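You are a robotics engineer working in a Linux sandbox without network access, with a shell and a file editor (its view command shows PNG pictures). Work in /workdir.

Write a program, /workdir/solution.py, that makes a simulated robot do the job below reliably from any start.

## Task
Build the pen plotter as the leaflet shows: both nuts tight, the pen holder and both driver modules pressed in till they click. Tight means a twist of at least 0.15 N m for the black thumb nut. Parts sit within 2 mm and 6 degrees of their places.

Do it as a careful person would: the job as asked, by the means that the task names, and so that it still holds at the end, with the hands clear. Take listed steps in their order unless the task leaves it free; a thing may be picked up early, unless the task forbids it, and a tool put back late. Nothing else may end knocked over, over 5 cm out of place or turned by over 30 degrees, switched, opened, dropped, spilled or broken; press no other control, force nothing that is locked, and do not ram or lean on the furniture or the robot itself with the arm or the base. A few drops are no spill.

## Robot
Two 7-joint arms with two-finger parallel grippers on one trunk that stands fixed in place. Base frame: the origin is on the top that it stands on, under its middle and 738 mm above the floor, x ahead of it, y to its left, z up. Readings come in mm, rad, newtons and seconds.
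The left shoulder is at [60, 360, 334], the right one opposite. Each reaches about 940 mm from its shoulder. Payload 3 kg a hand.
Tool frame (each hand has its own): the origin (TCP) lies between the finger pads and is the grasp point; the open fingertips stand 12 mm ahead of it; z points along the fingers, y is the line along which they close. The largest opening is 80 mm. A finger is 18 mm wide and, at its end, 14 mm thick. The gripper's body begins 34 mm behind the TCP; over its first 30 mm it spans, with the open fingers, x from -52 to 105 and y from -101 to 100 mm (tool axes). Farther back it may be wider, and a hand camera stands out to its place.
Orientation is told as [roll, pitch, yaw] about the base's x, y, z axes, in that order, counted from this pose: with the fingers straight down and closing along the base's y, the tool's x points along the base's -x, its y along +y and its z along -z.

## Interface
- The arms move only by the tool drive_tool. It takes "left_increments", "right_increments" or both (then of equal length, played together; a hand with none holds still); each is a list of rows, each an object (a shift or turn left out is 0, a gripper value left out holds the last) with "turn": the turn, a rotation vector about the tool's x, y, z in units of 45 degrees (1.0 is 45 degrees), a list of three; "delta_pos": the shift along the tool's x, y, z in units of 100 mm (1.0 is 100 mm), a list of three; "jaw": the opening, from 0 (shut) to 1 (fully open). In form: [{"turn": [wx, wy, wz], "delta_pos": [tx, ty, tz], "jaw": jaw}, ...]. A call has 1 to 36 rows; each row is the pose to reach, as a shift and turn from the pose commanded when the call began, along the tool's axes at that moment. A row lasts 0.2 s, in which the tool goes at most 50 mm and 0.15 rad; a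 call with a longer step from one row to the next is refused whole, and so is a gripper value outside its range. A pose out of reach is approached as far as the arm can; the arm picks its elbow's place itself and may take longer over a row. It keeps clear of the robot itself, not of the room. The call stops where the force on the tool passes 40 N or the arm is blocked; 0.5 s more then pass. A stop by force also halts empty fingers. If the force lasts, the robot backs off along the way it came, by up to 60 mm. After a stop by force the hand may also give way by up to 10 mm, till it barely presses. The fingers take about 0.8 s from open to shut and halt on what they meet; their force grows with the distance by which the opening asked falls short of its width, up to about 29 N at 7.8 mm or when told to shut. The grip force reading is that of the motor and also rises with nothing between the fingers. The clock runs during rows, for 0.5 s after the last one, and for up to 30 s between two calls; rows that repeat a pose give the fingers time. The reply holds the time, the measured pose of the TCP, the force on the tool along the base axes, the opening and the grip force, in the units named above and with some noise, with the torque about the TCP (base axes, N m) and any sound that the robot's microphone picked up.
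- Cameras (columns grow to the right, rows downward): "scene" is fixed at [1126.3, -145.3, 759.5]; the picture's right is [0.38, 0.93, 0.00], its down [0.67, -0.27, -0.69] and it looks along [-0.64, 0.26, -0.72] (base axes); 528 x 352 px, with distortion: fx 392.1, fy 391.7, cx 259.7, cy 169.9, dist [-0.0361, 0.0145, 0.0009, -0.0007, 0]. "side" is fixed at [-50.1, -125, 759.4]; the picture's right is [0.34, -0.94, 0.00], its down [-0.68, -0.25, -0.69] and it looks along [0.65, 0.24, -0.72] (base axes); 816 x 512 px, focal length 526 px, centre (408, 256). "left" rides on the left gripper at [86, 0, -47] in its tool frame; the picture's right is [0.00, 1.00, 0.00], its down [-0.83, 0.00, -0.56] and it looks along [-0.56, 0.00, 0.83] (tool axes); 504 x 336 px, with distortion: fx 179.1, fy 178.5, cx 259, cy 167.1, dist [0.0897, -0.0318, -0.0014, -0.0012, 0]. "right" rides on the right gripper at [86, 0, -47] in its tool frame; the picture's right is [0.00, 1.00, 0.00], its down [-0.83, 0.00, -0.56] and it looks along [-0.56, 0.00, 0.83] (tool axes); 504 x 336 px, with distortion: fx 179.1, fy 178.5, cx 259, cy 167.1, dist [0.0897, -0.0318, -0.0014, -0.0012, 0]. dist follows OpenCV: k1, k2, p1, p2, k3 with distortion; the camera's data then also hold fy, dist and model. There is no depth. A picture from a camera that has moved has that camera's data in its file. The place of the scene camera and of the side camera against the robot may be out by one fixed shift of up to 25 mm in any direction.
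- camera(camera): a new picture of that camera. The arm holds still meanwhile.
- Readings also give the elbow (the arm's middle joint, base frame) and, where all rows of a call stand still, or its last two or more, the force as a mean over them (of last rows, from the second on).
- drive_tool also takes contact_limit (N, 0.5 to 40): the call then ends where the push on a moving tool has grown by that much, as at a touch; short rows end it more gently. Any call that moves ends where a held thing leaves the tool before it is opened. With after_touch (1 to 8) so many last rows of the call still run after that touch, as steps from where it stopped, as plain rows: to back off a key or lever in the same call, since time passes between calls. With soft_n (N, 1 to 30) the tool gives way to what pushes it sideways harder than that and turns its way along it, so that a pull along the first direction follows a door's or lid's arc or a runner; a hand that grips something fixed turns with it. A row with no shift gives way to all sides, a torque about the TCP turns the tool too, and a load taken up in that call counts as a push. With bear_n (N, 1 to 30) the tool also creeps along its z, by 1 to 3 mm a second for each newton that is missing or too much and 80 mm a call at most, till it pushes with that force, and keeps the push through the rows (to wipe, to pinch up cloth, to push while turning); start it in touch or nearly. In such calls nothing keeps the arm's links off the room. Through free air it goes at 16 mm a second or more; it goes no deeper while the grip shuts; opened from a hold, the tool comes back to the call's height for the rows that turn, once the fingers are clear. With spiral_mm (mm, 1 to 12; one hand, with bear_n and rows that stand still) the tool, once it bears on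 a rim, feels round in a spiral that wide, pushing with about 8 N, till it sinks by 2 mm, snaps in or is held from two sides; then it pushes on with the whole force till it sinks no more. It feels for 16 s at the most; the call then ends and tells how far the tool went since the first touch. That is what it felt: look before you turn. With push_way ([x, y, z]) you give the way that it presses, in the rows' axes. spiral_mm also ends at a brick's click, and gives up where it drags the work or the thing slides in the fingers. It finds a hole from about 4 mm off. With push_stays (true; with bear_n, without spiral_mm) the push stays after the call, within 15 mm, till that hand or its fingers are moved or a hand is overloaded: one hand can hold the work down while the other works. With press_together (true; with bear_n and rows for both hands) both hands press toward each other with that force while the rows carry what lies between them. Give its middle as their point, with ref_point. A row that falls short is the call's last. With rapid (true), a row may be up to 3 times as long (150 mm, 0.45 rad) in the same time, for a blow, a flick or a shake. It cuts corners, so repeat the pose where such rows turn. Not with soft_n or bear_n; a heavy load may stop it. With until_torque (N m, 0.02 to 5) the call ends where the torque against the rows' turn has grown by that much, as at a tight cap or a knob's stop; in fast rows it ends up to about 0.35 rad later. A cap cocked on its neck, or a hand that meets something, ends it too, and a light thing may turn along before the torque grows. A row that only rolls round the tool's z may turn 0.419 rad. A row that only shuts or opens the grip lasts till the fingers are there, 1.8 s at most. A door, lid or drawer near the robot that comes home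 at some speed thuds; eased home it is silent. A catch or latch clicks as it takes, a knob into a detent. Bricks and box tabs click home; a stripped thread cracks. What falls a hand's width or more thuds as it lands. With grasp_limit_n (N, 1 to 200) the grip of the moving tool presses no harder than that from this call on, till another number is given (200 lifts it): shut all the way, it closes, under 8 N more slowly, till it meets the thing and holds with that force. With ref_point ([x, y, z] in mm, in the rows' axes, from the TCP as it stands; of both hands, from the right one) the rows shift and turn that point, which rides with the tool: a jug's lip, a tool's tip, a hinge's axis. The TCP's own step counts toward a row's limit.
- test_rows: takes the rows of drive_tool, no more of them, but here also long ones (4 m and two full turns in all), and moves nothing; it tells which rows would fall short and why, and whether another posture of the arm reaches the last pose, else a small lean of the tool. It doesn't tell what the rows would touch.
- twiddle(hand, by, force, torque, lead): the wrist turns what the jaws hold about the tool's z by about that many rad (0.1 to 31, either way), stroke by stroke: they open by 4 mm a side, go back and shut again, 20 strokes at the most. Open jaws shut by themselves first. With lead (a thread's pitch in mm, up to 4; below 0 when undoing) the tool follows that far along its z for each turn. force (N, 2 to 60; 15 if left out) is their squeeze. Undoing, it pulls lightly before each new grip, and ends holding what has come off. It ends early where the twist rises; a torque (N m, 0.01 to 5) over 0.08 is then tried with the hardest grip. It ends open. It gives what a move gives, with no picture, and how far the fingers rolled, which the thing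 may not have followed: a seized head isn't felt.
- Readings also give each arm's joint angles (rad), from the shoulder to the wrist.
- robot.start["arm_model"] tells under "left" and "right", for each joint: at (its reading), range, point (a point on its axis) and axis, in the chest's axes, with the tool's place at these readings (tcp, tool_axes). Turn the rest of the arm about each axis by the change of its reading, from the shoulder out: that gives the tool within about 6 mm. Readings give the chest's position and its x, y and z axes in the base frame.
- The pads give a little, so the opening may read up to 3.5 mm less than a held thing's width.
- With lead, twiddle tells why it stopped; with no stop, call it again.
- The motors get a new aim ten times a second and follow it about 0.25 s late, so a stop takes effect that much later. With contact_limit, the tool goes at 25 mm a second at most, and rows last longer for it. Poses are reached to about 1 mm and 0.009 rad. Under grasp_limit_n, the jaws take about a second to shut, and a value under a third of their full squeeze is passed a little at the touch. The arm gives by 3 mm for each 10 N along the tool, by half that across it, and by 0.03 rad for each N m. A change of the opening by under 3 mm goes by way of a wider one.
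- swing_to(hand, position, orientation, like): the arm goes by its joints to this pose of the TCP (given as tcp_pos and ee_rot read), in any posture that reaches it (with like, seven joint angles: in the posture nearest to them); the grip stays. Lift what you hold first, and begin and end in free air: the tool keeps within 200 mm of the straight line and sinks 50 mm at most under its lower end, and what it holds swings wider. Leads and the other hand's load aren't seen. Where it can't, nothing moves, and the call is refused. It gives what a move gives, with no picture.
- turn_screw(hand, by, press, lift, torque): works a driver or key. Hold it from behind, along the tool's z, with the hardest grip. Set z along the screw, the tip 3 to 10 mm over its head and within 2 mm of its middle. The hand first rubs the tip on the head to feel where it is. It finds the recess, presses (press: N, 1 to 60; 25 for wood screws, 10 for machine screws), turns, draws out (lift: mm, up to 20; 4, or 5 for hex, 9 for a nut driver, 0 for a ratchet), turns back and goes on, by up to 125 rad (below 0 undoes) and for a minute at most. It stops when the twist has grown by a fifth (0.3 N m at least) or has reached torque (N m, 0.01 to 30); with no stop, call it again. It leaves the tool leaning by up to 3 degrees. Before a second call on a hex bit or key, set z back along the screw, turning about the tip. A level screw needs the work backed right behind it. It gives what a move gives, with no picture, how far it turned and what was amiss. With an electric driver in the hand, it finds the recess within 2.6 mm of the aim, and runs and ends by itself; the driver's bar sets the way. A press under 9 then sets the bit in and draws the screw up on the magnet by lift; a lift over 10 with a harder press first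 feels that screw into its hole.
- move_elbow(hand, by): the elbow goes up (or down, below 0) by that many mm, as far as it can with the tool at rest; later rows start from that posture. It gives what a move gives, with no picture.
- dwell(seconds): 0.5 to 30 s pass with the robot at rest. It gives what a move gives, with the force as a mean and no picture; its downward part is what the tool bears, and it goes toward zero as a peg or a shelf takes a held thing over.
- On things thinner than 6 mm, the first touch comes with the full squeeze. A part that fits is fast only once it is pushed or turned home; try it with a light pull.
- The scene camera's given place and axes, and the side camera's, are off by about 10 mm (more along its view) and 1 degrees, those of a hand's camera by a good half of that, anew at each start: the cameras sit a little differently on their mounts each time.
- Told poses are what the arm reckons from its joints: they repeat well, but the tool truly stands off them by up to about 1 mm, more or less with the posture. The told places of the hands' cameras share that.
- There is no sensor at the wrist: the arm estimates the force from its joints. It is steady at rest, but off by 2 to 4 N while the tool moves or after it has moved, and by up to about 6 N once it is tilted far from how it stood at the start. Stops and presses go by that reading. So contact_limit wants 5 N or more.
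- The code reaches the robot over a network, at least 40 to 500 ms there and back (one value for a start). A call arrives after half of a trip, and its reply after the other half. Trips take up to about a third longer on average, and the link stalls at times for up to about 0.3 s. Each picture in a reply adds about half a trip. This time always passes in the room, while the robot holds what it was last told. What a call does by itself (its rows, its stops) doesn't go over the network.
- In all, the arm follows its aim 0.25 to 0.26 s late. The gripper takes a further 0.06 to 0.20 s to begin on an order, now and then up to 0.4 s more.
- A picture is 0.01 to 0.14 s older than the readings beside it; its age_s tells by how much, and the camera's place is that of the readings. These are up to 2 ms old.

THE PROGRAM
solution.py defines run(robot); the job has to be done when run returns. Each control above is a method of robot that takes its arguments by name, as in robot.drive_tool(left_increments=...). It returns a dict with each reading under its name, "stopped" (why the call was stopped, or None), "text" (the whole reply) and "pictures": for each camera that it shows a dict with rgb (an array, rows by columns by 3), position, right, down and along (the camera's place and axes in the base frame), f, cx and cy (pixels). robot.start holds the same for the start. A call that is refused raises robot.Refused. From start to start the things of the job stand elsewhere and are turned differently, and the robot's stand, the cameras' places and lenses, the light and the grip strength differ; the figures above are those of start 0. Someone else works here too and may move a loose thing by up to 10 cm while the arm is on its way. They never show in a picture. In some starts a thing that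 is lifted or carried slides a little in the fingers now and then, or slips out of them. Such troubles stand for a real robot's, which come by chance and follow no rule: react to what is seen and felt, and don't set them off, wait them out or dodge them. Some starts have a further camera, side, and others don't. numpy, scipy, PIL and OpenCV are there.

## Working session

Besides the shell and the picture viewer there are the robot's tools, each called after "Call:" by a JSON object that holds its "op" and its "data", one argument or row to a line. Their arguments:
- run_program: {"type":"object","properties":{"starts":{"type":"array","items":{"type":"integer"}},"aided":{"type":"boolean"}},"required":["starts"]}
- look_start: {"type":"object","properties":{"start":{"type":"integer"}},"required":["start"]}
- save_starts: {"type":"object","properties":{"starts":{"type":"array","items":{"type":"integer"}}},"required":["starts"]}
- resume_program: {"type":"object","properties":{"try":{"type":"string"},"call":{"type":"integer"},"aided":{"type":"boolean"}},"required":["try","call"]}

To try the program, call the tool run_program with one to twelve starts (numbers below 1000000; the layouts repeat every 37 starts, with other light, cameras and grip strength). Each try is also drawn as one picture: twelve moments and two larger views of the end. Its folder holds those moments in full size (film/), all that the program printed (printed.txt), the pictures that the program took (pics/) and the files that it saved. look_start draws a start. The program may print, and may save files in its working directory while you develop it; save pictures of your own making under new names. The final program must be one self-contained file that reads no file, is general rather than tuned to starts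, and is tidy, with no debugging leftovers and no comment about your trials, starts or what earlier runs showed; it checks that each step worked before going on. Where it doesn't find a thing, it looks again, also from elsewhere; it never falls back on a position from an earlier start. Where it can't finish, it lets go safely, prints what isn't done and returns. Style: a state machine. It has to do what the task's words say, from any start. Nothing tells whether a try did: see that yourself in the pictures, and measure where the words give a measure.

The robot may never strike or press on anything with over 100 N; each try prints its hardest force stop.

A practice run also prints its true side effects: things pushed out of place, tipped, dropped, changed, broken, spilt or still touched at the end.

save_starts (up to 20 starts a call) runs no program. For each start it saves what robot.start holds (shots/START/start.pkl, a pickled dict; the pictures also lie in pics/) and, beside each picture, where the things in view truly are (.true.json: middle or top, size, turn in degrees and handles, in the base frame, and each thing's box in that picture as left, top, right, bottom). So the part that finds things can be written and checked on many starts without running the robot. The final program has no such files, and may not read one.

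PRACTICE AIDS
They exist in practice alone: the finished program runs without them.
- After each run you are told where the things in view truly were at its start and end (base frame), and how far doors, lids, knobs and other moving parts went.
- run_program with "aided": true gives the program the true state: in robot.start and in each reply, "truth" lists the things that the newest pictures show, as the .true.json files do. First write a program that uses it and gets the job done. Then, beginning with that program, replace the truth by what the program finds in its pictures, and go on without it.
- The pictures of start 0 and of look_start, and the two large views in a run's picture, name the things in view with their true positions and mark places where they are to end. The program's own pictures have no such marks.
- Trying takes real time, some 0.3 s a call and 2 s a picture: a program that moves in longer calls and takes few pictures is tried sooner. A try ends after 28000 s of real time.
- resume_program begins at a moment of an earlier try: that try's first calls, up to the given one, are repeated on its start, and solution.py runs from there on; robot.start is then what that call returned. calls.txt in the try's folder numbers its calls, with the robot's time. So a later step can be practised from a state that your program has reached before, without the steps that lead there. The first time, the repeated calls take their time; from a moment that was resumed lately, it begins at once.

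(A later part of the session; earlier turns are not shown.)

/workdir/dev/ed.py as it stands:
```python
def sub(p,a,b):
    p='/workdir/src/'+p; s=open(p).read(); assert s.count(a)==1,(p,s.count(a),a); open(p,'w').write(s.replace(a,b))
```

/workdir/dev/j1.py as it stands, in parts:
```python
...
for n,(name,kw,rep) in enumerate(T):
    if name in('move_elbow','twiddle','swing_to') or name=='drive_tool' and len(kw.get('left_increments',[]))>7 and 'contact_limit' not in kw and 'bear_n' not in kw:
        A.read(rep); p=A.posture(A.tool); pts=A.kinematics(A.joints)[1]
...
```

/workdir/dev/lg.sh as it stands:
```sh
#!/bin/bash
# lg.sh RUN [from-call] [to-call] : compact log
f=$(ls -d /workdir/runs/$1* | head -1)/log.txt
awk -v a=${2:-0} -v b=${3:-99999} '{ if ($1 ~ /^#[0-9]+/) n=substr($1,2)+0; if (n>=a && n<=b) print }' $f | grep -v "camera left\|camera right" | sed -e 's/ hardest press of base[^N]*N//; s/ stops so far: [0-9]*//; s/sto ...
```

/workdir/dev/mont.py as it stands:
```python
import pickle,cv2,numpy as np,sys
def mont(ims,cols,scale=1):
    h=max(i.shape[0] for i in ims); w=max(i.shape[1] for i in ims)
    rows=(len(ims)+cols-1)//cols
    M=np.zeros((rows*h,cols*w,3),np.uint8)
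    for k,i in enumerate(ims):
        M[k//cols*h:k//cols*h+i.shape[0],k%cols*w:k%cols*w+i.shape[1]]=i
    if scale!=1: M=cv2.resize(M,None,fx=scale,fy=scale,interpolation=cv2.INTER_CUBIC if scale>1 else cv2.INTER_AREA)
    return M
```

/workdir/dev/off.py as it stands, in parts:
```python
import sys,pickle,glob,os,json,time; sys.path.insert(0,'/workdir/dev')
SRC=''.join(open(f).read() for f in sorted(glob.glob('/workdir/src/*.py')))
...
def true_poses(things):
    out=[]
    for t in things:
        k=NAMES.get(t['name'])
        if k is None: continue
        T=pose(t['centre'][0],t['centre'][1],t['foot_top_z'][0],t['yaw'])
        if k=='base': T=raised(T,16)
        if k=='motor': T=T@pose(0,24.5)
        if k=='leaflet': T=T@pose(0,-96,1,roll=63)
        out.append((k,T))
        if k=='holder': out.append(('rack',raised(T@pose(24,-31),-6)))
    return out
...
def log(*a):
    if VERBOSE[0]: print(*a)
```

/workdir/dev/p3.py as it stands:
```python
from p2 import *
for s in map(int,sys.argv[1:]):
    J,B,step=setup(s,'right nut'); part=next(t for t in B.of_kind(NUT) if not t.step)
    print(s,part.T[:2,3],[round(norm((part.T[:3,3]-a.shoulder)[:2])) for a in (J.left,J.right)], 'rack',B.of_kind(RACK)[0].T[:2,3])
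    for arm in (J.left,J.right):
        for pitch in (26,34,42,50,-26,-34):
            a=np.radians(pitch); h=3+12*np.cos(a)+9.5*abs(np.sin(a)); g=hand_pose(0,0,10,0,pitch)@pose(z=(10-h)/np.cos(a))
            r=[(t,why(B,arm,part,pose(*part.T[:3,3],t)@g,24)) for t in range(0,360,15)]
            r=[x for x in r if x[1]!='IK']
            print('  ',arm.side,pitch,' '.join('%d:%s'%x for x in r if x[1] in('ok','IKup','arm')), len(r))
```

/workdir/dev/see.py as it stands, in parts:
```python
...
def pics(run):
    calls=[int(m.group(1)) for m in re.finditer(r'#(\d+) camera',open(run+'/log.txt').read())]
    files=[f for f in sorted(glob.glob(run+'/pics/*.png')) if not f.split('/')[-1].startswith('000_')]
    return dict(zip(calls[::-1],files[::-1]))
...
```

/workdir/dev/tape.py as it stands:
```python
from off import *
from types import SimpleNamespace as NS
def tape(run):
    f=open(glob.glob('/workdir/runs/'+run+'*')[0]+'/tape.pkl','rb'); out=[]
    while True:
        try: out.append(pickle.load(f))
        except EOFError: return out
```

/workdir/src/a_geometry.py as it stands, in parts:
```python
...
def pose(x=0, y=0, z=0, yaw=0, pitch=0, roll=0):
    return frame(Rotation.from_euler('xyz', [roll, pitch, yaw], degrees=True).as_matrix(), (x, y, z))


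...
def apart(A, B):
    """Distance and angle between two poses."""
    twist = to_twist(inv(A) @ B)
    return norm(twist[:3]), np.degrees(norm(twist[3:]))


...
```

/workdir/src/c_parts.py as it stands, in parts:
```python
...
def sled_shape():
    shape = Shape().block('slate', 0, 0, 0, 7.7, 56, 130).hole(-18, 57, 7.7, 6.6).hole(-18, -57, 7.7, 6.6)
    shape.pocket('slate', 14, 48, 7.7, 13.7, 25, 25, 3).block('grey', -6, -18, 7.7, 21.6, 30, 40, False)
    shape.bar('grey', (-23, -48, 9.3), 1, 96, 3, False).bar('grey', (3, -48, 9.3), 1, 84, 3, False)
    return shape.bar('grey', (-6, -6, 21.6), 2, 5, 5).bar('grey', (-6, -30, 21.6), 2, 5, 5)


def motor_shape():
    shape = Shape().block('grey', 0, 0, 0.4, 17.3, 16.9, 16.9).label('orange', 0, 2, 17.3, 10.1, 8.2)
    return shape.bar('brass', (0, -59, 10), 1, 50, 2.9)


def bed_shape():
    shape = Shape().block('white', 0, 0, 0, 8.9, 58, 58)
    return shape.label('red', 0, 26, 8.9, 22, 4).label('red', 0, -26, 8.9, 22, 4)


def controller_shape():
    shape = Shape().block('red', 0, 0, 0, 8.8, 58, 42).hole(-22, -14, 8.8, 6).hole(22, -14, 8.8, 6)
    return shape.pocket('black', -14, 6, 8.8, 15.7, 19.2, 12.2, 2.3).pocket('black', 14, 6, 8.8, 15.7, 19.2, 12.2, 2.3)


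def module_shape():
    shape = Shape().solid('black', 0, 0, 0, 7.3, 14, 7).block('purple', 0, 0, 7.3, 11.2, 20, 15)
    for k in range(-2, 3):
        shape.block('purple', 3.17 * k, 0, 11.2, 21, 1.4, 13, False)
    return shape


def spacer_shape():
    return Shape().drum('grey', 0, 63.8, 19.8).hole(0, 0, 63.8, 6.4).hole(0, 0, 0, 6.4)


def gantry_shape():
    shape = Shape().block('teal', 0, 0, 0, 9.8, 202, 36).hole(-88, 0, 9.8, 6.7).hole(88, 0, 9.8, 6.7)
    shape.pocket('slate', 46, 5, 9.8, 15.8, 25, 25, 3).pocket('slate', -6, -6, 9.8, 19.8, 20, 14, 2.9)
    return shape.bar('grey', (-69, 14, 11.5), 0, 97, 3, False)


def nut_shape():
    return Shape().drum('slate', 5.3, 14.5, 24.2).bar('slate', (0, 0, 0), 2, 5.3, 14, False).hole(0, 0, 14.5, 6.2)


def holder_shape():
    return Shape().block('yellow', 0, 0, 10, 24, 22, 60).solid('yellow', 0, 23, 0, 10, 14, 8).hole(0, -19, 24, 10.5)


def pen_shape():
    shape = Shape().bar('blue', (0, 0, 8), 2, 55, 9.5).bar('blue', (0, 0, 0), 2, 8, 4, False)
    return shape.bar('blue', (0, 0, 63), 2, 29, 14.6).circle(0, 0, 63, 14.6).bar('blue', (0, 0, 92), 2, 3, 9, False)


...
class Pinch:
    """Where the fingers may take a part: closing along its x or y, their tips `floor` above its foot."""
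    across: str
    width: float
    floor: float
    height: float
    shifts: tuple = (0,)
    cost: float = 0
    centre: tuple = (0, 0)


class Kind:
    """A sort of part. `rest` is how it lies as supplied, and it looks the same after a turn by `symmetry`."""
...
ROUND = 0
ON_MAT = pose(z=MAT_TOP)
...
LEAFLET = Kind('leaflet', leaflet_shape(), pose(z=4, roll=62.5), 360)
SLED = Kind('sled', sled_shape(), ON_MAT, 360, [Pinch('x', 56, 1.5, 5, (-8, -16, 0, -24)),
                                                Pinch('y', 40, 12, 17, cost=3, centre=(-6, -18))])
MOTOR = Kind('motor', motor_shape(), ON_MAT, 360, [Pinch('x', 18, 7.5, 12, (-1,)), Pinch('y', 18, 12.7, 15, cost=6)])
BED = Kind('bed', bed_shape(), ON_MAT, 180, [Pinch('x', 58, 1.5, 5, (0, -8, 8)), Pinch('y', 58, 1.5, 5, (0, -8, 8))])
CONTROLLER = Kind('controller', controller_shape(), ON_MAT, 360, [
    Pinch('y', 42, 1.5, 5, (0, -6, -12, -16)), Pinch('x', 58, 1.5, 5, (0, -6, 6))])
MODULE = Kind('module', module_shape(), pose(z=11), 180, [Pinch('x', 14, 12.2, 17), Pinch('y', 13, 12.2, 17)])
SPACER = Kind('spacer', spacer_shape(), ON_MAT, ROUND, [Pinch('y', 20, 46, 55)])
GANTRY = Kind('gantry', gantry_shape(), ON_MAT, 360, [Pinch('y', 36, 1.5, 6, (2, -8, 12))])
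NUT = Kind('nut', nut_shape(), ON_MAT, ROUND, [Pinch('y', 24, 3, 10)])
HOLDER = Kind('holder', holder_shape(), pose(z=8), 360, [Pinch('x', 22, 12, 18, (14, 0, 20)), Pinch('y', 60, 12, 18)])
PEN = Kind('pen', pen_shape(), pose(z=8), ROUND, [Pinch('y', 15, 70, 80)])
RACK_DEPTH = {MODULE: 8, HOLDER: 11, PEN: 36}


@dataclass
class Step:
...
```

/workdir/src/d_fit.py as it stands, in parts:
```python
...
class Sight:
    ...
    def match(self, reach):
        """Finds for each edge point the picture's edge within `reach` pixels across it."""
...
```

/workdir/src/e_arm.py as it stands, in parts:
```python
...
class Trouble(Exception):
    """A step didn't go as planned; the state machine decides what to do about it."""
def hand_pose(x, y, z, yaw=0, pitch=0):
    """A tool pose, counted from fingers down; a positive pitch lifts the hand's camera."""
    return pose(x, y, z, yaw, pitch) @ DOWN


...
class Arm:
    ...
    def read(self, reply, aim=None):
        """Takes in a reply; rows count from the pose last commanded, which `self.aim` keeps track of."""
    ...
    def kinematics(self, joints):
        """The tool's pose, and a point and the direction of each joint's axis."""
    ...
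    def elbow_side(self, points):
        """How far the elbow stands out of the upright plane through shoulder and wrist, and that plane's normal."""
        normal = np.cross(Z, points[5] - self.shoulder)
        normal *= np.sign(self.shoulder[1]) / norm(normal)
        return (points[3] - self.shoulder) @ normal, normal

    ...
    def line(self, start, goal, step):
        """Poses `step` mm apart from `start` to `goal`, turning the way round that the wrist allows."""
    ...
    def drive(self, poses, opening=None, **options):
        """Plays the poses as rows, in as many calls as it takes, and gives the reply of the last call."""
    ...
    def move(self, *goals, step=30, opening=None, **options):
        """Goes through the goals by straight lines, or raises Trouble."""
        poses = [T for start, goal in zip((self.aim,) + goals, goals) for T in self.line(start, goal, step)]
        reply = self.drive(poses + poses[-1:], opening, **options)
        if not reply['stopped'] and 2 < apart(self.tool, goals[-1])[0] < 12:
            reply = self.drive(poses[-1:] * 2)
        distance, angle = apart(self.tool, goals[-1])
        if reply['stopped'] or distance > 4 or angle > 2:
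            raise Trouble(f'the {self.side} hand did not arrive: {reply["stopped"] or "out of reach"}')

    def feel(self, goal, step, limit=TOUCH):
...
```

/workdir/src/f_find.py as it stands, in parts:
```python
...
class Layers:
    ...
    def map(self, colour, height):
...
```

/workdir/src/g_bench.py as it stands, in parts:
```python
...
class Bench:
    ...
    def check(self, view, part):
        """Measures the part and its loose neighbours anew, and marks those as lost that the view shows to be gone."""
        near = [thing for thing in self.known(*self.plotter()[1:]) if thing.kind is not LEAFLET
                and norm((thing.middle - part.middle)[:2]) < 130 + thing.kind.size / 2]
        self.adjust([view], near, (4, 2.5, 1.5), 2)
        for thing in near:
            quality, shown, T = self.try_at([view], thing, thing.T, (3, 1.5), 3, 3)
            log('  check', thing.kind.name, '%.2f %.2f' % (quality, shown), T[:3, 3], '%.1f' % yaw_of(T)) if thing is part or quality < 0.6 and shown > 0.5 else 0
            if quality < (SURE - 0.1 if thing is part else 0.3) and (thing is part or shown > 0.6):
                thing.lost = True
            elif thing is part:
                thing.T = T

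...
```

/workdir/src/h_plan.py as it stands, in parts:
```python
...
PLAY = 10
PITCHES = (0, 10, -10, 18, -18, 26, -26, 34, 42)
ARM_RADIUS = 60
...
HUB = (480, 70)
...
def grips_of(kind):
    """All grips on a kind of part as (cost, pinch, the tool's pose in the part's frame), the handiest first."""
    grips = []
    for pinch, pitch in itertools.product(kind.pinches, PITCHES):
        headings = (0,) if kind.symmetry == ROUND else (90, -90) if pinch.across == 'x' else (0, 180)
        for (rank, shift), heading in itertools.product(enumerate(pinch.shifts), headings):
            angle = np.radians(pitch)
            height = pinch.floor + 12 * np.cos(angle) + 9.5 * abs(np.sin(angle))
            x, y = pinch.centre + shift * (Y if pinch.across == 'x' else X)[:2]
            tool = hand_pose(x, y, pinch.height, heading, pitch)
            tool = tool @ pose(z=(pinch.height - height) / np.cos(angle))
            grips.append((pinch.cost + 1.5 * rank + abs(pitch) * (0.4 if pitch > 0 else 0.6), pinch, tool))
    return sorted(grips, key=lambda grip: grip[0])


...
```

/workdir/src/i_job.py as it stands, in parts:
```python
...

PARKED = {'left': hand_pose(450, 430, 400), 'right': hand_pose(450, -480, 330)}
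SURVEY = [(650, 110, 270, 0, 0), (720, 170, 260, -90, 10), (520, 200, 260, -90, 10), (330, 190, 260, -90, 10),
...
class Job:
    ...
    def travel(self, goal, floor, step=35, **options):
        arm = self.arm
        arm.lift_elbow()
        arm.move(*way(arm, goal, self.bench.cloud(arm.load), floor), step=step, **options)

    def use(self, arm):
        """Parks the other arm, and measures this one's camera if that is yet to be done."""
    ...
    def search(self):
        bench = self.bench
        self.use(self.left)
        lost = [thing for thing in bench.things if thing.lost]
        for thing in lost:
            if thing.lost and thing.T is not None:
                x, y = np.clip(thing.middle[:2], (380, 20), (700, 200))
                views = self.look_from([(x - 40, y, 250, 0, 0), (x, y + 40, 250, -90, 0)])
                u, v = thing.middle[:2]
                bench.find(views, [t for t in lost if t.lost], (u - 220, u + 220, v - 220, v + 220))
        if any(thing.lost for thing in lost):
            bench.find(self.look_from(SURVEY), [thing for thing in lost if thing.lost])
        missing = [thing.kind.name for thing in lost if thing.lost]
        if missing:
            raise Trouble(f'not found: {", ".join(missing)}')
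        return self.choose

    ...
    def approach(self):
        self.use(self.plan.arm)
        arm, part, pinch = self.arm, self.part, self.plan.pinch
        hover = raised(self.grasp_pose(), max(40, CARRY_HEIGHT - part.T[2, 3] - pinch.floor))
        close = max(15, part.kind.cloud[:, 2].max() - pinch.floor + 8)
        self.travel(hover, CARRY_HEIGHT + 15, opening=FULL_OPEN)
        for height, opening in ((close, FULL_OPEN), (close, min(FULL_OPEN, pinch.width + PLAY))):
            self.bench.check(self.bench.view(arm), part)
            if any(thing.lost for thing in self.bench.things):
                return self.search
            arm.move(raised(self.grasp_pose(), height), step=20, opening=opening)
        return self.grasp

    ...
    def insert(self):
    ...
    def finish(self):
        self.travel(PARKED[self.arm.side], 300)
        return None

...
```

```bash
cd /workdir; cat > /tmp/e.py <<'E'
import sys,re; sys.path.insert(0,'/workdir/dev')
from ed import sub
s=open('/workdir/src/c_parts.py').read()
a=s.index("SLED = Kind("); b=s.index("RACK_DEPTH =")
s=s[:a]+'''SLED = Kind('sled', sled_shape(), ON_MAT, 360, [
    Pinch('x', 56, (1.5, 3.5), 5, (-8, -16, 0, -24)), Pinch('y', 40, (12, 15), 17, cost=3, centre=(-6, -18))])
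MOTOR = Kind('motor', motor_shape(), ON_MAT, 360, [
    Pinch('x', 18, (7.5, 10.5), 12, (-1,)), Pinch('y', 18, (12.7,), 15, cost=6)])
BED = Kind('bed', bed_shape(), ON_MAT, 180, [
    Pinch('x', 58, (1.5, 4), 5, (0, -8, 8)), Pinch('y', 58, (1.5, 4), 5, (0, -8, 8))])
CONTROLLER = Kind('controller', controller_shape(), ON_MAT, 360, [
    Pinch('y', 42, (1.5, 4), 5, (0, -6, -12, -16)), Pinch('x', 58, (1.5, 4), 5, (0, -6, 6))])
MODULE = Kind('module', module_shape(), pose(z=11), 180, [Pinch('x', 14, (12.2,), 17), Pinch('y', 13, (12.2,), 17)])
SPACER = Kind('spacer', spacer_shape(), ON_MAT, ROUND, [Pinch('y', 20, (46,), 55)])
GANTRY = Kind('gantry', gantry_shape(), ON_MAT, 360, [Pinch('y', 36, (1.5, 4.5), 6, (2, -8, 12))])
NUT = Kind('nut', nut_shape(), ON_MAT, ROUND, [Pinch('y', 24, (3,), 10)])
HOLDER = Kind('holder', holder_shape(), pose(z=8), 360, [
    Pinch('x', 22, (12, 16), 19, (14, 0, 20)), Pinch('y', 60, (12, 15, 17.5), 19, (0, -4))])
PEN = Kind('pen', pen_shape(), pose(z=8), ROUND, [Pinch('y', 15, (70,), 80)])
'''+s[b:]
s=s.replace("their tips `floor` above its foot","their tips one of `floors` above its foot").replace("    floor: float\n","    floors: tuple\n")
open('/workdir/src/c_parts.py','w').write(s)
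sub('h_plan.py',"PITCHES = (0, 10, -10, 18, -18, 26, -26, 34, 42)","PITCHES = (0, 7, -7, 13, -13, 19, -19, 26, -26, 34, 42)")
sub('h_plan.py',"""        for (rank, shift), heading in itertools.product(enumerate(pinch.shifts), headings):
            angle = np.radians(pitch)
            height = pinch.floor + 12""","""        for (rank, shift), floor, heading in itertools.product(enumerate(pinch.shifts), pinch.floors, headings):
            angle = np.radians(pitch)
            height = floor + 12""")
sub('h_plan.py',"""            grips.append((pinch.cost + 1.5 * rank + abs(pitch) * (0.4 if pitch > 0 else 0.6), pinch, tool))
""","""            cost = pinch.cost + 1.5 * rank + 2.5 * (floor - pinch.floors[0]) + abs(pitch) * (0.4 if pitch > 0 else 0.6)
            grips.append((cost, pinch, tool))
""")
s=open('/workdir/src/i_job.py').read().replace('pinch.floor)','pinch.floors[0])').replace('pinch.floor +','pinch.floors[0] +')
s=s.replace("PARKED = {'left': hand_pose(450, 430, 400)","PARKED = {'left': hand_pose(600, 330, 400)")
s=s.replace("""        self.travel(PARKED[self.arm.side], 300)
        return None""","""        self.use(self.left)
        self.travel(hand_pose(*HUB, 300), 200)
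        return None""")
s=s.replace("""step=step, **options)
""","""step=step, **options)
        log('  elbow %.0f' % arm.elbow_side(arm.kinematics(arm.joints)[1])[0], arm.joints)
""")
open('/workdir/src/i_job.py','w').write(s)
sub('e_arm.py',"""        reply = self.drive(poses + poses[-1:], opening, **options)
        if not reply['stopped'] and 2 < apart(self.tool, goals[-1])[0] < 12:
            reply = self.drive(poses[-1:] * 2)
        distance, angle = apart(self.tool, goals[-1])
        if reply['stopped'] or distance > 4 or angle > 2:
            raise Trouble(f'the {self.side} hand did not arrive: {reply["stopped"] or "out of reach"}')
""","""        came = [self.aim] + poses
        reply = self.drive(poses + poses[-1:], opening, **options)
        if reply['stopped']:
            reached = int(np.argmin([sum(apart(self.tool, T)) for T in came]))
            self.drive(self.line(self.aim, came[max(0, reached - 2)], 15))
            raise Trouble(f'the {self.side} arm met something: {reply["stopped"]}')
        if 2 < apart(self.tool, goals[-1])[0] < 15:
            self.drive(self.line(self.aim, goals[-1], step) + poses[-1:])
        distance, angle = apart(self.tool, goals[-1])
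        if distance > 4 or angle > 2:
            raise Trouble(f'the {self.side} hand did not arrive')
""")
sub('g_bench.py',"< 130 + thing.kind.size / 2]","< 200 + thing.kind.size / 2]")
E
python3 /tmp/e.py; sed -i "s/        if k=='base': T=raised(T,16)/        if k=='base': T=raised(T,16)\n        if k=='nut' and T[2,3]<2: T[2,3]=2/" dev/off.py; ./build.sh; export OMP_NUM_THREADS=1 OPENBLAS_NUM_THREADS=1; cd dev; (python3 pl.py 8 17 22 27 36 1 & python3 pl.py 21 26 18 34 5 7; wait)
```

```text
21 33s  stop-nut 8:y-0/-13 stop-nut 4:y-0/-7
8 42s  stop-nut 5:y-0/-7 hol 39:x-90/42
26 37s  stop-nut 4:y-0/-7 stop-nut 8:y-0/-13
17 42s  stop-R-mot 29:x90/0 mot 27:y180/-19 stop-nut 8:y-0/-13 stop-nut 24:y-0/42 mot 17:x-90/26 hol 39:x-90/42
18 32s  stop-nut 8:y-0/-13 [right nut NO]
22 38s  spa 16:y-0/34 stop-nut 5:y-0/-7 stop-nut 8:y-0/-13 hol 37:x-90/42
34 27s  stop-nut 4:y-0/-7 stop-nut 22:y-0/34
27 40s  stop-R-spa 28:y-0/0 stop-R-nut 42:y-0/34 hol 40:x-90/42
5 37s  sle 26:y-0/13 mot 25:y180/-19 spa 18:y-0/42 stop-nut 8:y-0/-13 hol 18:x90/34
36 34s  stop-nut 8:y-0/-13 stop-nut 23:y-0/42 hol 22:y180/19
7 40s  mot 18:y-0/7 stop-nut 4:y-0/-7 stop-nut 4:y-0/-7 mot 29:y-0/42 hol 22:x90/19
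1 32s  stop-nut 8:y-0/-13 mot 16:x-90/26
```

```bash
cd /workdir/dev; export OMP_NUM_THREADS=1 OPENBLAS_NUM_THREADS=1; sed -i "s/if x\[1\] in('ok','IKup','arm')/if 90<x[0]<250/; s/for pitch in (26,34,42,50,-26,-34)/for pitch in (19,26,34,42,50)/" p3.py; python3 p3.py 18 | cut -c1-200
```

```text
18 [906. 130.] [877, 978] rack [718.63 161.66]
   left 19  0
   left 26  0
   left 34 150:arm 165:arm 180:arm 195:arm 4
   left 42 150:IKup 165:arm 180:arm 195:arm 4
   left 50 120:pen-3 135:pen-18 150:pen-9 165:pen-8 180:arm 195:arm 6
   right 19  0
   right 26  0
   right 34  0
   right 42  0
   right 50 120:pen-3 135:pen-18 150:pen-9 165:pen-8 4
```

Call:
{"op": "run_program", "data": {
  "starts": [2,3,4],
  "aided": true
}}

```text
start 2: the program ran to its end; ended at 862 s after 344 calls; force stops 1, the hardest at 40 N; side effects: none; picture: runs/015_start2/film.png
truly, at the start (base frame, mm): plotter base middle [536.0, 172.0, 51.0], turned -10.0 degrees; bed sled middle [326.0, 177.0, 16.0], turned 1.0 degrees; paper bed middle [346.0, 21.0, 7.0], turned 9.0 degrees; plotter gantry middle [510.0, -28.0, 12.0], turned 2.0 degrees; sled motor middle [277.0, -15.0, 11.0], turned 7.0 degrees; spacer tube middle [389.0, 172.0, 34.0], turned -12.0 degrees; sled motor middle [217.0, -46.0, 11.0], turned -5.0 degrees; spacer tube middle [219.0, 186.0, 34.0], turned 34.0 degrees; controller board middle [741.0, 80.0, 10.0], turned -31.0 degrees; plotter pen middle [803.0, 253.0, 56.0], turned 5.0 degrees; black thumb nut middle [702.0, -59.0, 10.0], turned -16.0 degrees; black thumb nut middle [904.0, 130.0, 8.0], turned 0.0 degrees; driver module middle [759.0, 157.0, 22.0], turned 5.0 degrees; driver module middle [807.0, 161.0, 22.0], turned 5.0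 degrees; pen holder middle [751.0, 250.0, 20.0], turned 5.0 degrees; pen plotter leaflet middle [447.0, 427.0, 135.0], turned 6.0 degrees
truly, at the end (base frame, mm): plotter base middle [534.0, 170.0, 51.0], turned -10.0 degrees; bed sled middle [534.0, 171.0, 32.0], turned -10.0 degrees; paper bed middle [525.0, 154.0, 45.0], turned -10.0 degrees; plotter gantry middle [538.0, 200.0, 92.0], turned -10.0 degrees; sled motor middle [560.0, 202.0, 101.0], turned -102.0 degrees; spacer tube middle [453.0, 216.0, 50.0], turned -12.0 degrees; sled motor middle [552.0, 191.0, 35.0], turned -10.0 degrees; spacer tube middle [625.0, 184.0, 50.0], turned 49.0 degrees; controller board middle [590.0, 108.0, 26.0], turned -10.0 degrees; plotter pen middle [525.0, 153.0, 99.0], turned 4.0 degrees; black thumb nut middle [452.0, 215.0, 102.0], turned 146.0 degrees; black thumb nut middle [625.0, 184.0, 99.0], turned -136.0 degrees; driver module middle [577.0, 116.0, 38.0], turned -10.0 degrees; driver module middle [605.0, 111.0, 38.0], turned -10.0 degrees; pen holder middle [528.0, 171.0, 103.0], turned -10.0 degrees; pen plotter leaflet middle [447.0, 427.0, 135.0], turned 6.0 degrees
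grasp: the fingers closed to 19 mm
approach: the left hand finds no clear way
insert: the stopover does not go in

start 3: the program ran to its end; ended at 849 s after 316 calls; force stops 0; side effects: none; picture: runs/015_start3/film.png
truly, at the start (base frame, mm): plotter base middle [527.0, 140.0, 51.0], turned -12.0 degrees; bed sled middle [353.0, 204.0, 16.0], turned 7.0 degrees; paper bed middle [351.0, 52.0, 7.0], turned -1.0 degrees; plotter gantry middle [495.0, -48.0, 12.0], turned -5.0 degrees; sled motor middle [276.0, 25.0, 11.0], turned 2.0 degrees; spacer tube middle [226.0, 105.0, 34.0], turned -29.0 degrees; sled motor middle [198.0, -9.0, 11.0], turned -21.0 degrees; spacer tube middle [222.0, 221.0, 34.0], turned 15.0 degrees; controller board middle [684.0, -47.0, 10.0], turned 28.0 degrees; plotter pen middle [820.0, 179.0, 56.0], turned -3.0 degrees; black thumb nut middle [707.0, 31.0, 10.0], turned 12.0 degrees; black thumb nut middle [846.0, -57.0, 10.0], turned -15.0 degrees; driver module middle [762.0, 90.0, 22.0], turned -3.0 degrees; driver module middle [810.0, 87.0, 22.0], turned -3.0 degrees; pen holder middle [768.0, 184.0, 20.0], turned -3.0 degrees; pen plotter leaflet middle [574.0, 432.0, 135.0], turned -9.0 degrees
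truly, at the end (base frame, mm): plotter base middle [525.0, 139.0, 51.0], turned -12.0 degrees; bed sled middle [526.0, 140.0, 32.0], turned -12.0 degrees; paper bed middle [516.0, 124.0, 45.0], turned -12.0 degrees; plotter gantry middle [532.0, 169.0, 92.0], turned -12.0 degrees; sled motor middle [544.0, 159.0, 35.0], turned -12.0 degrees; spacer tube middle [446.0, 187.0, 50.0], turned -14.0 degrees; sled motor middle [554.0, 169.0, 101.0], turned -102.0 degrees; spacer tube middle [617.0, 150.0, 50.0], turned 30.0 degrees; controller board middle [579.0, 75.0, 26.0], turned -12.0 degrees; plotter pen middle [517.0, 123.0, 99.0], turned -3.0 degrees; black thumb nut middle [445.0, 187.0, 99.0], turned -13.0 degrees; black thumb nut middle [618.0, 151.0, 99.0], turned -121.0 degrees; driver module middle [567.0, 84.0, 38.0], turned -12.0 degrees; driver module middle [594.0, 78.0, 38.0], turned -12.0 degrees; pen holder middle [520.0, 140.0, 103.0], turned -12.0 degrees; pen plotter leaflet middle [574.0, 432.0, 135.0], turned -9.0 degrees

start 4: the program ran to its end; ended at 970 s after 322 calls; force stops 1, the hardest at 40 N; side effects: none; picture: runs/015_start4/film.png
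truly, at the start (base frame, mm): plotter base middle [529.0, 115.0, 51.0], turned 1.0 degrees; bed sled middle [358.0, 158.0, 16.0], turned -12.0 degrees; paper bed middle [368.0, -35.0, 7.0], turned 18.0 degrees; plotter gantry middle [588.0, -52.0, 12.0], turned -5.0 degrees; sled motor middle [265.0, 55.0, 11.0], turned -5.0 degrees; spacer tube middle [225.0, 126.0, 34.0], turned -21.0 degrees; sled motor middle [206.0, 42.0, 11.0], turned 23.0 degrees; spacer tube middle [349.0, 257.0, 34.0], turned -10.0 degrees; controller board middle [716.0, 29.0, 10.0], turned -9.0 degrees; plotter pen middle [783.0, 192.0, 56.0], turned -7.0 degrees; black thumb nut middle [858.0, 149.0, 10.0], turned 0.0 degrees; black thumb nut middle [844.0, 55.0, 10.0], turned -3.0 degrees; driver module middle [720.0, 107.0, 22.0], turned -7.0 degrees; driver module middle [768.0, 101.0, 22.0], turned -7.0 degrees; pen holder middle [732.0, 201.0, 20.0], turned -7.0 degrees; pen plotter leaflet middle [619.0, 423.0, 135.0], turned 15.0 degrees
truly, at the end (base frame, mm): plotter base middle [528.0, 115.0, 51.0], turned 1.0 degrees; bed sled middle [528.0, 115.0, 32.0], turned 2.0 degrees; paper bed middle [523.0, 97.0, 45.0], turned 1.0 degrees; plotter gantry middle [528.0, 145.0, 92.0], turned 1.0 degrees; sled motor middle [542.0, 139.0, 35.0], turned 2.0 degrees; spacer tube middle [615.0, 147.0, 50.0], turned -6.0 degrees; sled motor middle [549.0, 150.0, 101.0], turned -89.0 degrees; spacer tube middle [440.0, 143.0, 50.0], turned -25.0 degrees; controller board middle [596.0, 64.0, 26.0], turned 1.0 degrees; plotter pen middle [784.0, 192.0, 56.0], turned -7.0 degrees; black thumb nut middle [440.0, 143.0, 99.0], turned -46.0 degrees; black thumb nut middle [616.0, 147.0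, 99.0], turned -32.0 degrees; driver module middle [582.0, 70.0, 38.0], turned 1.0 degrees; driver module middle [610.0, 70.0, 38.0], turned 1.0 degrees; pen holder middle [733.0, 200.0, 20.0], turned -7.0 degrees; plotter parts rack middle [753.0, 166.0, 22.0], turned -7.0 degrees
 "solution.py", line 750, in drive
    reply = self.robot.drive_tool(**self.increments(batch, opening), **options)
  File "solution.py", line 1661, in call
    if self.n > 900 or _time.time() - self.t0 > 1500: raise RuntimeError('development limit reached')
                                                      ^^^^^^^^^^^^^^^^^^^^^^^^^^^^^^^^^^^^^^^^^^^^^^^
RuntimeError: development limit reached
```

```bash
cd /workdir; cat > dev/sm.py <<'E'
# sm.py RUN... : what is notable in runs
from tape import *
import re
for run in sys.argv[1:]:
  for d in sorted(glob.glob('/workdir/runs/'+run+'*')):
    L=open(d+'/log.txt').read().split('\n'); print('=====',d.split('/')[-1],L[-2][:30]); n=0; step=''; side=0; j3=0
    for l in L:
        m=re.match(r'\s*#(\d+)',l); n=int(m.group(1)) if m else n
        if l.startswith('plan'): step=l.split('[')[0][5:]
        l=re.sub(r' +',' ',l).strip(); show=None
        if l.startswith('elbow'):
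            v=l.replace('[',' ').replace(']',' ').split(); side=max(side,abs(float(v[1]))); j3=max(j3,abs(float(v[4])))
        if l.startswith(('TROUBLE','== search','NOTE','Traceback')) or 'Error' in l: show=l
        elif 'twiddle hand' in l: show='tw '+l.split('gap')[1][5:]
        elif 'heard' in l and 'snap' not in l or 'leant' in l or 'REFUSED' in l or 'move_elbow' in l or 'passed' in l: show=l[-150:]
        elif l.startswith('seated'):
            v=[float(x) for x in l.replace('[',' ').replace(']',' ').split()[1:]]
            if v[0]<0.6 or max(map(abs,v[2:5]))>1.7 or abs(v[7])>3: show=l
        elif l.startswith('plotter') and float(l.split()[1])<0.68: show=l
        if show: print('  ',n,step,'|',show[:170])
    print('   elbow side %.0f j3 %.2f'%(side,j3),'snaps',sum('snap' in l and 'heard' in l for l in L),'calls',n)
E
cd dev; python3 sm.py 015; nproc; uptime
```

```text
===== 015_start2 real time 1345
   28 20 left sled sled x  | e_elbow hand=left by=200 [327.1 147.8 30.5] [ 0.1 25.9 -88.7] F [0.6 1.2 0.2] gap 55.4 left hand out of reach, approached as far as the arm can: row 1
   102 8 left module right module x  | TROUBLE the fingers closed to 19 mm
   165 7 left spacer right spacer y  | TROUBLE the left hand finds no clear way
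   224 0 left nut left nut y  | tw  fingers rolled: 19.199 strokes: 7
   226 0 left nut left nut y  | tw  stops so far: 1, the hardest at 40 N stopped: the force on the tool passed its limit at 40 N (the readings are from after the stop); the commanded pose is now the mea
   250 19 left nut stopover y  | TROUBLE the stopover does not go in
   276 0 left nut right nut y  | tw  stops so far: 1, the hardest at 40 N fingers rolled: 19.722 strokes: 7
   278 0 left nut right nut y  | tw  stops so far: 1, the hardest at 40 N fingers rolled: 15.708 strokes: 6
   280 0 left nut right nut y  | tw  stops so far: 1, the hardest at 40 N fingers rolled: 4.119 strokes: 4 stopped: the twist at the wrist rose to the torque asked for
   285 5 left motor gantry motor x  | 40.5] [ 0.1 -1.1 -129.6] F [0.7 2.5 0.7] gap 34.0 left hand out of reach, approached as far as the arm can: row 1 stops so far: 1, the hardest at 40 N
   343 0 left pen pen y  | seated 0.55 0.80 [-0.06 -0.34 -0.35 0. -0. 0.13]
   elbow side 50 j3 0.56 snaps 3 calls 344
===== 015_start3 real time 1382
   11  | lbow hand=left by=200 [330.3 113.1 198.5] [ 0.1 10.1 -89.9] F [ 1.8 0.6 -1.2] gap 80.0 left hand out of reach, approached as far as the arm can: row 1
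   170 18 left spacer right spacer y  | seated 0.93 0.87 [ 0.03 -0.52 -3.29 0. -0. 0. ]
   207 0 left nut left nut y  | tw  fingers rolled: 19.199 strokes: 7
   209 0 left nut left nut y  | tw  fingers rolled: 15.708 strokes: 6
   211 0 left nut left nut y  | tw  fingers rolled: 2.618 strokes: 3 stopped: the twist at the wrist rose to the torque asked for
   249 0 left nut right nut y  | tw  fingers rolled: 19.722 strokes: 7
   251 0 left nut right nut y  | tw  fingers rolled: 15.708 strokes: 6
   253 0 left nut right nut y  | tw  fingers rolled: 3.857 strokes: 4 stopped: the twist at the wrist rose to the torque asked for
   315 0 left pen pen y  | seated 0.44 0.78 [ 0.16 -0.25 0. 0. -0. 0.17]
   elbow side 73 j3 0.71 snaps 3 calls 316
===== 015_start4 real time 1501
   11  | elbow hand=left by=200 [329.9 112.5 199.6] [ 0. 10. -90.1] F [ 1.3 -0.8 -0.9] gap 79.9 left hand out of reach, approached as far as the arm can: row 1
   29 9 left sled sled y  | plotter 0.65 [0.18 0.86 0.43] slack [-0. -0.01 -0.29]
   56 46 right bed stopover y  | _elbow hand=right by=200 [ 449.4 -479.9 330.3] [0. 0. 0.] F [-1.5 -0.1 -0.6] gap 79.9 right hand out of reach, approached as far as the arm can: row 1
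   64 46 right bed stopover y  | == search stopover
   233 8 left nut stopover y  | n row 1 (left hand): the force on the tool passed its limit at 40 N (the readings are from after the stop); the commanded pose is now the measured one
   252 0 left nut left nut y  | tw  stops so far: 1, the hardest at 40 N fingers rolled: 20.071 strokes: 7
   254 0 left nut left nut y  | tw  stops so far: 1, the hardest at 40 N fingers rolled: 15.708 strokes: 6
   256 0 left nut left nut y  | tw  stops so far: 1, the hardest at 40 N fingers rolled: 3.683 strokes: 4 stopped: the twist at the wrist rose to the torque asked for
   293 0 left nut right nut y  | tw  stops so far: 1, the hardest at 40 N fingers rolled: 19.722 strokes: 7
   295 0 left nut right nut y  | tw  stops so far: 1, the hardest at 40 N fingers rolled: 15.708 strokes: 6
   297 0 left nut right nut y  | tw  stops so far: 1, the hardest at 40 N fingers rolled: 3.857 strokes: 4 stopped: the twist at the wrist rose to the torque asked for
   322 10 left holder pen holder y  | 1.9] [ 0.2 6.7 -179.5] F [ 1.2 0.4 -0.5] gap 28.1 left hand out of reach, approached as far as the arm can: row 1 stops so far: 1, the hardest at 40 N
   322 10 left holder pen holder y  | Traceback (most recent call last):
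   322 10 left holder pen holder y  | if self.n > 900 or _time.time() - self.t0 > 1500: raise RuntimeError('development limit reached')
   322 10 left holder pen holder y  | RuntimeError: development limit reached
   elbow side 59 j3 0.80 snaps 2 calls 322
2
 04:17:12 up 11:24,  0 users,  load average: 0.30, 0.18, 0.26
```

```bash
cd /workdir; dev/lg.sh 015_start2 95 104 | cut -c1-170; echo; dev/lg.sh 015_start2 221 229 | cut -c1-420; echo; dev/lg.sh 015_start2 236 258 | cut -c1-170 | grep -v "check\|elbow"
```

```text
 #95 t=196 left=18 [808.2 161.1 124.] [0. 13.2 -82.9] F [-0.7 1.2 1.2] gap 79.9
 #96 t=197 left=2 [808.5 160.3 125.9] [-0.2 12.9 -83.3] F [0.5 0. 1.4] gap 79.9
 elbow 9 [0.24 1.11 0.15 0.85 -0.35 1.31 -1.03]
 check module 0.94 1.00 [807.36 161.38 11.] 6.5
 #98 t=199 left=5 [807.6 159.5 54.2] [-0.2 12.9 -83.2] F [0.4 0.6 0.8] gap 79.9
 check module 0.94 1.00 [807.65 161.77 11.] 5.5
 check pen 0.42 0.59 [803.43 253.41 8.] -0.0
 #100 t=201 left=2 [807.7 159.7 54.3] [-0.2 13. -84.5] F [0.4 1.3 0.7] gap 24.1
== grasp right module
 #101 t=203 left=5 cl=6.0 [808.2 159.7 37.1] [-0.2 13. -84.5] F [0.8 0.9 -0.7] gap 24.1
 #102 t=204 left=1 [807.9 159.6 36.8] [0.3 12.7 -84.4] F [-0.1 0.5 0.2] gap 18.8
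 TRUE driver module [808.0, 162.0, 22.0] 5.0 0 [12.0, 33.0]
TROUBLE the fingers closed to 19 mm
== recover right module
 #103 t=205 left=1 [807.9 159.6 36.8] [0.3 12.7 -84.4] F [0.4 0.3 -0.3] gap 23.8
 #104 t=207 left=4 [807.7 159.9 59.6] [0.3 12.7 -84.4] F [0.9 1.3 0.2] gap 23.8
== choose right module
plan 18 left module right module x [0. 1.02 25.27] heading 90 pitch 7 turns 0 0 [607.47 113.62 27.]
== approach right module

 #221 t=415 left=9 cl=8 [454.4 216.8 112.3] [0. 0.1 -15.1] F [-0.9 -0.2 1.5] gap 23.4 TOUCH 4
 TRUE plotter gantry [542.0, 202.0, 92.0] -10.0 0 [82.0, 102.0]
 TRUE sled motor [554.0, 193.0, 35.0] -10.0 0 [26.0, 44.0]
 TRUE black thumb nut [455.0, 217.0, 105.0] -16.0 0 [98.0, 113.0]
 TRUE driver module [580.0, 118.0, 37.0] -11.0 0 [27.0, 48.0]
 left 5.9 [-0.98 -0.21]
 #222 t=417 left=7 bear_n=10  [454.5 216.8 112.3] [0. 0.2 -15.1] F [-6.8 1.7 10.6] gap 23.4
 pushed 5.9 [-0.88 -0.21]
== screw left nut
 #224 t=482 twiddle hand=left by=25 lead=1.0 torque=0.25 [454.4 216.7 108.] [-0.1 -0.4 144.6] F [-0.1 0.3 0.8] gap 37.6 fingers rolled: 19.199 strokes: 7
 TRUE black thumb nut [455.0, 217.0, 102.0] -35.0 0 [95.0, 110.0]
 TRUE driver module [580.0, 118.0, 38.0] -11.0 0 [27.0, 48.0]
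 twiddle 1.6 [-0.98 -0.31]
 #226 t=502 twiddle hand=left by=25 lead=1.0 torque=0.25 [455.2 214. 107.4] [0.2 0.1 -85.8] F [-0.4 0.3 1.1] gap 37.6, the hardest at 40 N stopped: the force on the tool passed its limit at 40 N (the readings are from after the stop); the commanded pose is now the measured one fingers rolled: 3.142 strokes: 2
 TRUE plotter gantry [541.0, 202.0, 92.0] -10.0 0 [82.0, 102.0]
 TRUE black thumb nut [455.0, 217.0, 102.0] 146.0 0 [94.0, 109.0]
 twiddle 1.0 [-0.18 -3.01]
== release left nut
 #228 t=504 left=1 [455.3 214. 107.5] [0.2 0.1 -85.9] F [-0.2 0.2 1.] gap 33.7, the hardest at 40 N
 #229 t=505 left=4 [455.1 214.3 137.6] [0.2 0.1 -85.9] F [-0.9 -0.3 0.7] gap 33.7, the hardest at 40 N

 #236 t=520 left=2 [899.9 131.3 39.5] [-0.3 34.1 164.9] F [1.7 -2.3 0.2] gap 34.3, the hardest at 40 N
== grasp stopover
 #237 t=522 left=5 cl=6.0 [899. 131.8 20.3] [-0.3 34.1 164.9] F [0.1 -0.7 2.] gap 34.3, the hardest at 40 N
 #238 t=523 left=1 [898.6 131.2 20.4] [-0.3 34.1 164.9] F [0. -0.9 1.2] gap 22.4, the hardest at 40 N
 load 0.82 [-1.65 0.39 0.82 -0.08 4.23 0.] change [0. 0. 0. 0. 0. 0.]
 #240 t=525 left=4 [899.5 131.4 32.4] [-0.3 34.1 164.9] F [0.6 -1.4 0.6] gap 22.4, the hardest at 40 N
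 TRUE black thumb nut [905.0, 130.0, 20.0] 0.0 0 [12.0, 27.0]
== carry stopover
 #241 t=532 left=28 [564.9 172.4 138.5] [-0.2 34.1 -36.5] F [0.7 3.1 0.3] gap 22.4, the hardest at 40 N
 TRUE black thumb nut [560.0, 176.0, 126.0] 159.0 0 [118.0, 133.0]
 #242 t=536 left=20 [742.8 65.6 36.2] [-0.1 34.3 60.] F [-3. 1.8 0.] gap 22.4, the hardest at 40 N
 TRUE black thumb nut [740.0, 61.0, 23.0] -105.0 0 [16.0, 31.0]
== align stopover
 load 0.92 [-2.07 0.47 0.99 -0.1 4.71 -0.] change [-0.42 0.08 0.16 -0.03 0.47 0.]
 #244 t=538 left=3 [742.8 65.2 25.] [-0.6 34.2 59.7] F [-1.1 1.8 1.4] gap 22.4, the hardest at 40 N
 TRUE black thumb nut [740.0, 61.0, 12.0] -105.0 0 [5.0, 20.0]
== insert stopover
 #245 t=540 left=6 cl=8 [743.6 65.2 22.5] [-0.6 34.2 59.7] F [-1.3 0.8 0.7] gap 22.4, the hardest at 40 N TOUCH 6
 TRUE black thumb nut [741.0, 61.0, 10.0] -105.0 0 [2.0, 17.0]
 left 2.1 [0.57 -0.04]
 #246 t=542 left=2 cl=10 [743.8 65. 22.5] [-0.8 34.3 59.6] F [-1.6 0.4 7.] gap 22.4, the hardest at 40 N
 TRUE black thumb nut [741.0, 60.0, 10.0] -105.0 1 [2.0, 17.0]
 on 2.1 [0.77 -0.24]
 #247 t=543 left=2 cl=10 [743.9 65.1 22.5] [-0.6 34.2 59.7] F [-0.4 0.9 0.9] gap 22.4, the hardest at 40 N TOUCH 2
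 TRUE black thumb nut [741.0, 60.0, 10.0] -105.0 0 [2.0, 17.0]
 #248 t=545 left=7 bear_n=10  [744. 65. 22.4] [-0.7 34.3 59.6] F [-1.9 1. 9.5] gap 22.4, the hardest at 40 N
 on 2.0 [0.97 -0.24]
 #249 t=547 left=2 cl=10 [744.1 65.1 22.5] [-0.6 34.2 59.7] F [-0.5 3.1 2.5] gap 22.4, the hardest at 40 N TOUCH 2
 #250 t=549 left=7 bear_n=10  [743.8 65.2 22.4] [-0.8 34.3 59.5] F [-1.8 3.2 10.1] gap 22.4, the hardest at 40 N
 on 2.0 [0.77 -0.04]
TROUBLE the stopover does not go in
== recover stopover
 #251 t=550 left=3 [742.8 65.2 27.3] [-0.6 34.2 59.7] F [-0.3 3. -0.8] gap 22.4, the hardest at 40 N
 TRUE black thumb nut [740.0, 61.0, 14.0] -105.0 0 [7.0, 22.0]
 #252 t=551 left=3 [744.1 64.6 32.4] [-0.6 34.2 59.7] F [-0.6 2.2 0.1] gap 22.4, the hardest at 40 N
 TRUE black thumb nut [741.0, 60.0, 19.0] -105.0 0 [12.0, 27.0]
== carry stopover
 #253 t=554 left=12 [743.5 65. 36.4] [-0.1 34.2 60.] F [-2.8 2. -0.7] gap 22.4, the hardest at 40 N
 TRUE black thumb nut [740.0, 60.0, 24.0] -105.0 0 [16.0, 31.0]
== align stopover
 load 0.92 [-2.07 0.47 1.01 -0.09 4.45 -0.] change [-0.42 0.08 0.18 -0.02 0.22 0.]
 #255 t=556 left=4 [743.1 65.7 24.3] [-0.1 34.2 60.] F [-1.4 1.3 0.7] gap 22.4, the hardest at 40 N
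== insert stopover
 #256 t=558 left=5 cl=8 [743.5 65.7 22.3] [-0.1 34.2 60.] F [-1.4 0.3 1.2] gap 22.4, the hardest at 40 N TOUCH 5
 left 1.9 [0.47 0.46]
== release stopover
 #257 t=560 left=1 [743.5 65.6 22.2] [-0.1 34.2 60.] F [-1.5 0.3 0.3] gap 33.7, the hardest at 40 N
 #258 t=561 left=5 [743.1 65.5 52.5] [-0.1 34.2 60.] F [0.2 2.3 0.5] gap 33.7, the hardest at 40 N
== choose stopover
plan 0 left nut right nut y [0. 0. 15.] heading -0 pitch 0 turns 355 355 [629.36 186.42 92.]
== approach right nut
```

```bash
cd /workdir; dev/lg.sh 015_start4 53 72 | cut -c1-150 | grep -v "elbow \|cand"; echo; dev/lg.sh 015_start4 222 235 | cut -c1-190 | grep -v "elbow "
```

```text
 #53 t=129 left=4 [543.4 163.3 80.] [-0.1 6.8 1.1] F [0.2 -0.8 -1.7] gap 27.8
 plotter 0.89 [-0.16 -0.03 -0.12] slack [0. 0. -0.58]
 seated 0.72 0.99 [0.7 0.02 0.28 0. -0. -0.5]
== choose sled motor
plan 46 right bed stopover y [-15.93 0. 16.76] heading 180 pitch 34 turns 0 0 [340. 40. 2.]
== approach stopover
 #55 t=142 left=12 [599.7 330.8 398.8] [0. 0.2 0.3] F [1. -0.4 0.2] gap 27.8
 #57 t=147 right=15 [456.5 0.2 178.4] [-0.2 9.9 -0.3] F [0. 0.1 -1.4] gap 79.9
 #59 t=152 right=17 [479.6 31.1 172.2] [0.3 14.9 90.1] F [0. -0.7 -0.1] gap 79.9
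 #61 t=156 right=16 [485. 33.3 158.5] [-0.1 9.9 170.1] F [0.7 -1. 0.9] gap 79.9
calibrated 0.9186514592418652 [1.49 -1.5 2.86 0. -0.01 0.]
 #63 t=164 right=21 [349.3 434.9 126.9] [0.2 34. -162.2] F [-0.7 -0.4 -0.9] gap 79.9
 check bed 0.11 1.00 [367.17 440.33 2.] 15.5
 check spacer 0.36 0.88 [349.26 257.09 2.] -0.0
== search stopover
 #65 t=172 right=31 [429.9 -292.1 323.8] [0. 6.9 40.7] F [-0.3 0. -0.5] gap 79.9
 #66 t=174 right=9 [450.4 -480.4 329.5] [0.1 0.2 0.2] F [-0.5 1.7 0.] gap 79.9
 #67 t=178 left=10 [426.1 199.5 202.1] [0. 0.2 0.3] F [1.5 0. 1.3] gap 79.9
 #69 t=182 left=16 [380. 154.2 202.5] [0.1 -0.1 -90.] F [2.3 1.7 0.4] gap 79.9
 #71 t=187 left=16 [735.8 110.1 222.9] [-0.2 0. 0.1] F [0.2 0.3 1.] gap 79.9

 #222 t=471 left=6 [856.4 147.5 38.6] [0.1 -12.9 0.1] F [-0.2 0.1 0.6] gap 79.9
 check nut 0.81 1.00 [857.84 148.26 2.] -0.0
 #224 t=474 left=2 [856.4 148.4 37.9] [-0.1 -13.4 -0.4] F [0.6 -0.2 0.1] gap 33.7
== grasp stopover
 #225 t=476 left=5 cl=6.0 [856.6 148.2 19.1] [0. -13.3 0.1] F [-0.1 -0.2 1.8] gap 33.7
 #226 t=477 left=1 [856.6 148.2 19.] [0. -13.3 0.1] F [0.7 -0.2 1.1] gap 22.9
 TRUE black thumb nut [858.0, 148.0, 10.0] 0.0 0 [2.0, 17.0]
 load 0.80 [-0.25 0.29 -0.93 -0.1 0.64 -0.] change [-0. 0. 0. -0. 0. 0.]
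 #228 t=479 left=4 [856.6 148.3 30.8] [0. -13.3 0.1] F [0.1 0.5 0.] gap 22.9
 TRUE black thumb nut [858.0, 148.0, 21.0] 0.0 0 [14.0, 29.0]
== carry stopover
 #229 t=484 left=18 [738.8 20.7 34.8] [-0.2 -13. -15.] F [0.8 0.5 1.1] gap 22.9
 TRUE black thumb nut [740.0, 20.0, 25.0] -15.0 0 [18.0, 33.0]
== align stopover
 TRUE black thumb nut [740.0, 20.0, 26.0] -15.0 0 [18.0, 33.0]
 load 0.81 [0.02 0.25 -1. 0.02 1.15 0.] change [0.27 -0.04 -0.07 0.12 0.51 -0.]
 #231 t=486 left=3 [738.6 20.4 23.6] [-0.2 -13.1 -15.] F [1.5 -0.4 0.] gap 22.9
 TRUE black thumb nut [740.0, 20.0, 14.0] -15.0 0 [6.0, 22.0]
== insert stopover
 #232 t=488 left=6 cl=8 [738.8 20.7 19.] [-0.2 -13.1 -15.] F [1.2 0.5 2.2] gap 22.9
 TRUE black thumb nut [740.0, 21.0, 10.0] -15.0 0 [2.0, 17.0]
 left -0.0 [-0. 0.38]
== release stopover
 #233 t=489 left=1 [738.1 20.8 16.3] [-0.1 -13.1 -15.] F [0.7 -0.2 0.6] gap 34.0, the hardest at 40 N stopped in row 1 (left hand): the force on the tool passed its limit at 40 N (the readin
 #234 t=490 left=4 [738.1 21.3 46.5] [-0.2 -13.1 -15.] F [1.1 0.1 -1.6] gap 34.0, the hardest at 40 N
== choose stopover
plan 0 left nut left nut y [0. 0. 15.] heading -0 pitch 0 turns 344 344 [440.98 142.98 92.]
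== approach left nut
 #235 t=494 left=7 [740.5 20.2 124.1] [-0.1 0.2 -15.1] F [0.4 -0.4 -0.5] gap 79.5, the hardest at 40 N
```

```bash
cd /workdir; grep "cand bed\|^stock" runs/015_start4/log.txt; python3 - <<'E'
import sys; sys.path.insert(0,'dev')
from see import *
P=pics('runs/015_start4'); ks=sorted(P)[:7]
cv2.imwrite('v/see.png',mont([cv2.imread(P[k])[::-1,::-1] for k in ks]+[cv2.resize(cv2.imread('runs/015_start4/pics/000_scene.png'),(504,336))],3))
E
```

```text
     cand bed 0.25 0.44 0.50 [794.68 494.94   2.  ] 39
     cand bed 0.23 0.65 0.33 [364.58 440.23   2.  ] 17
     cand bed 0.23 0.53 0.33 [364.7  440.49   2.  ] -73
     cand bed 0.23 0.50 0.32 [364.68 440.53   2.  ] 107
     cand bed 0.19 0.34 0.54 [801.78 502.66   2.  ] -21
     cand bed 0.19 0.31 0.67 [791.83 504.39   2.  ] -42
     cand bed 0.16 0.36 0.57 [806.95 508.89   2.  ] 85
     cand bed 0.15 0.35 0.62 [807.05 509.02   2.  ] -95
stock 0.9080902972518228 [-3.76 -4.57  4.96 -0.01 -0.01 -0.  ] []
     cand bed 0.22 0.15 0.00 [284.5  293.89   2.  ] 0
     cand bed 0.21 0.15 0.00 [284.5  293.89   2.  ] 90
     cand bed 0.21 0.15 0.00 [284.5  295.89   2.  ] -90
     cand bed 0.32 0.86 1.00 [368.22 -35.13   2.  ] 18
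```

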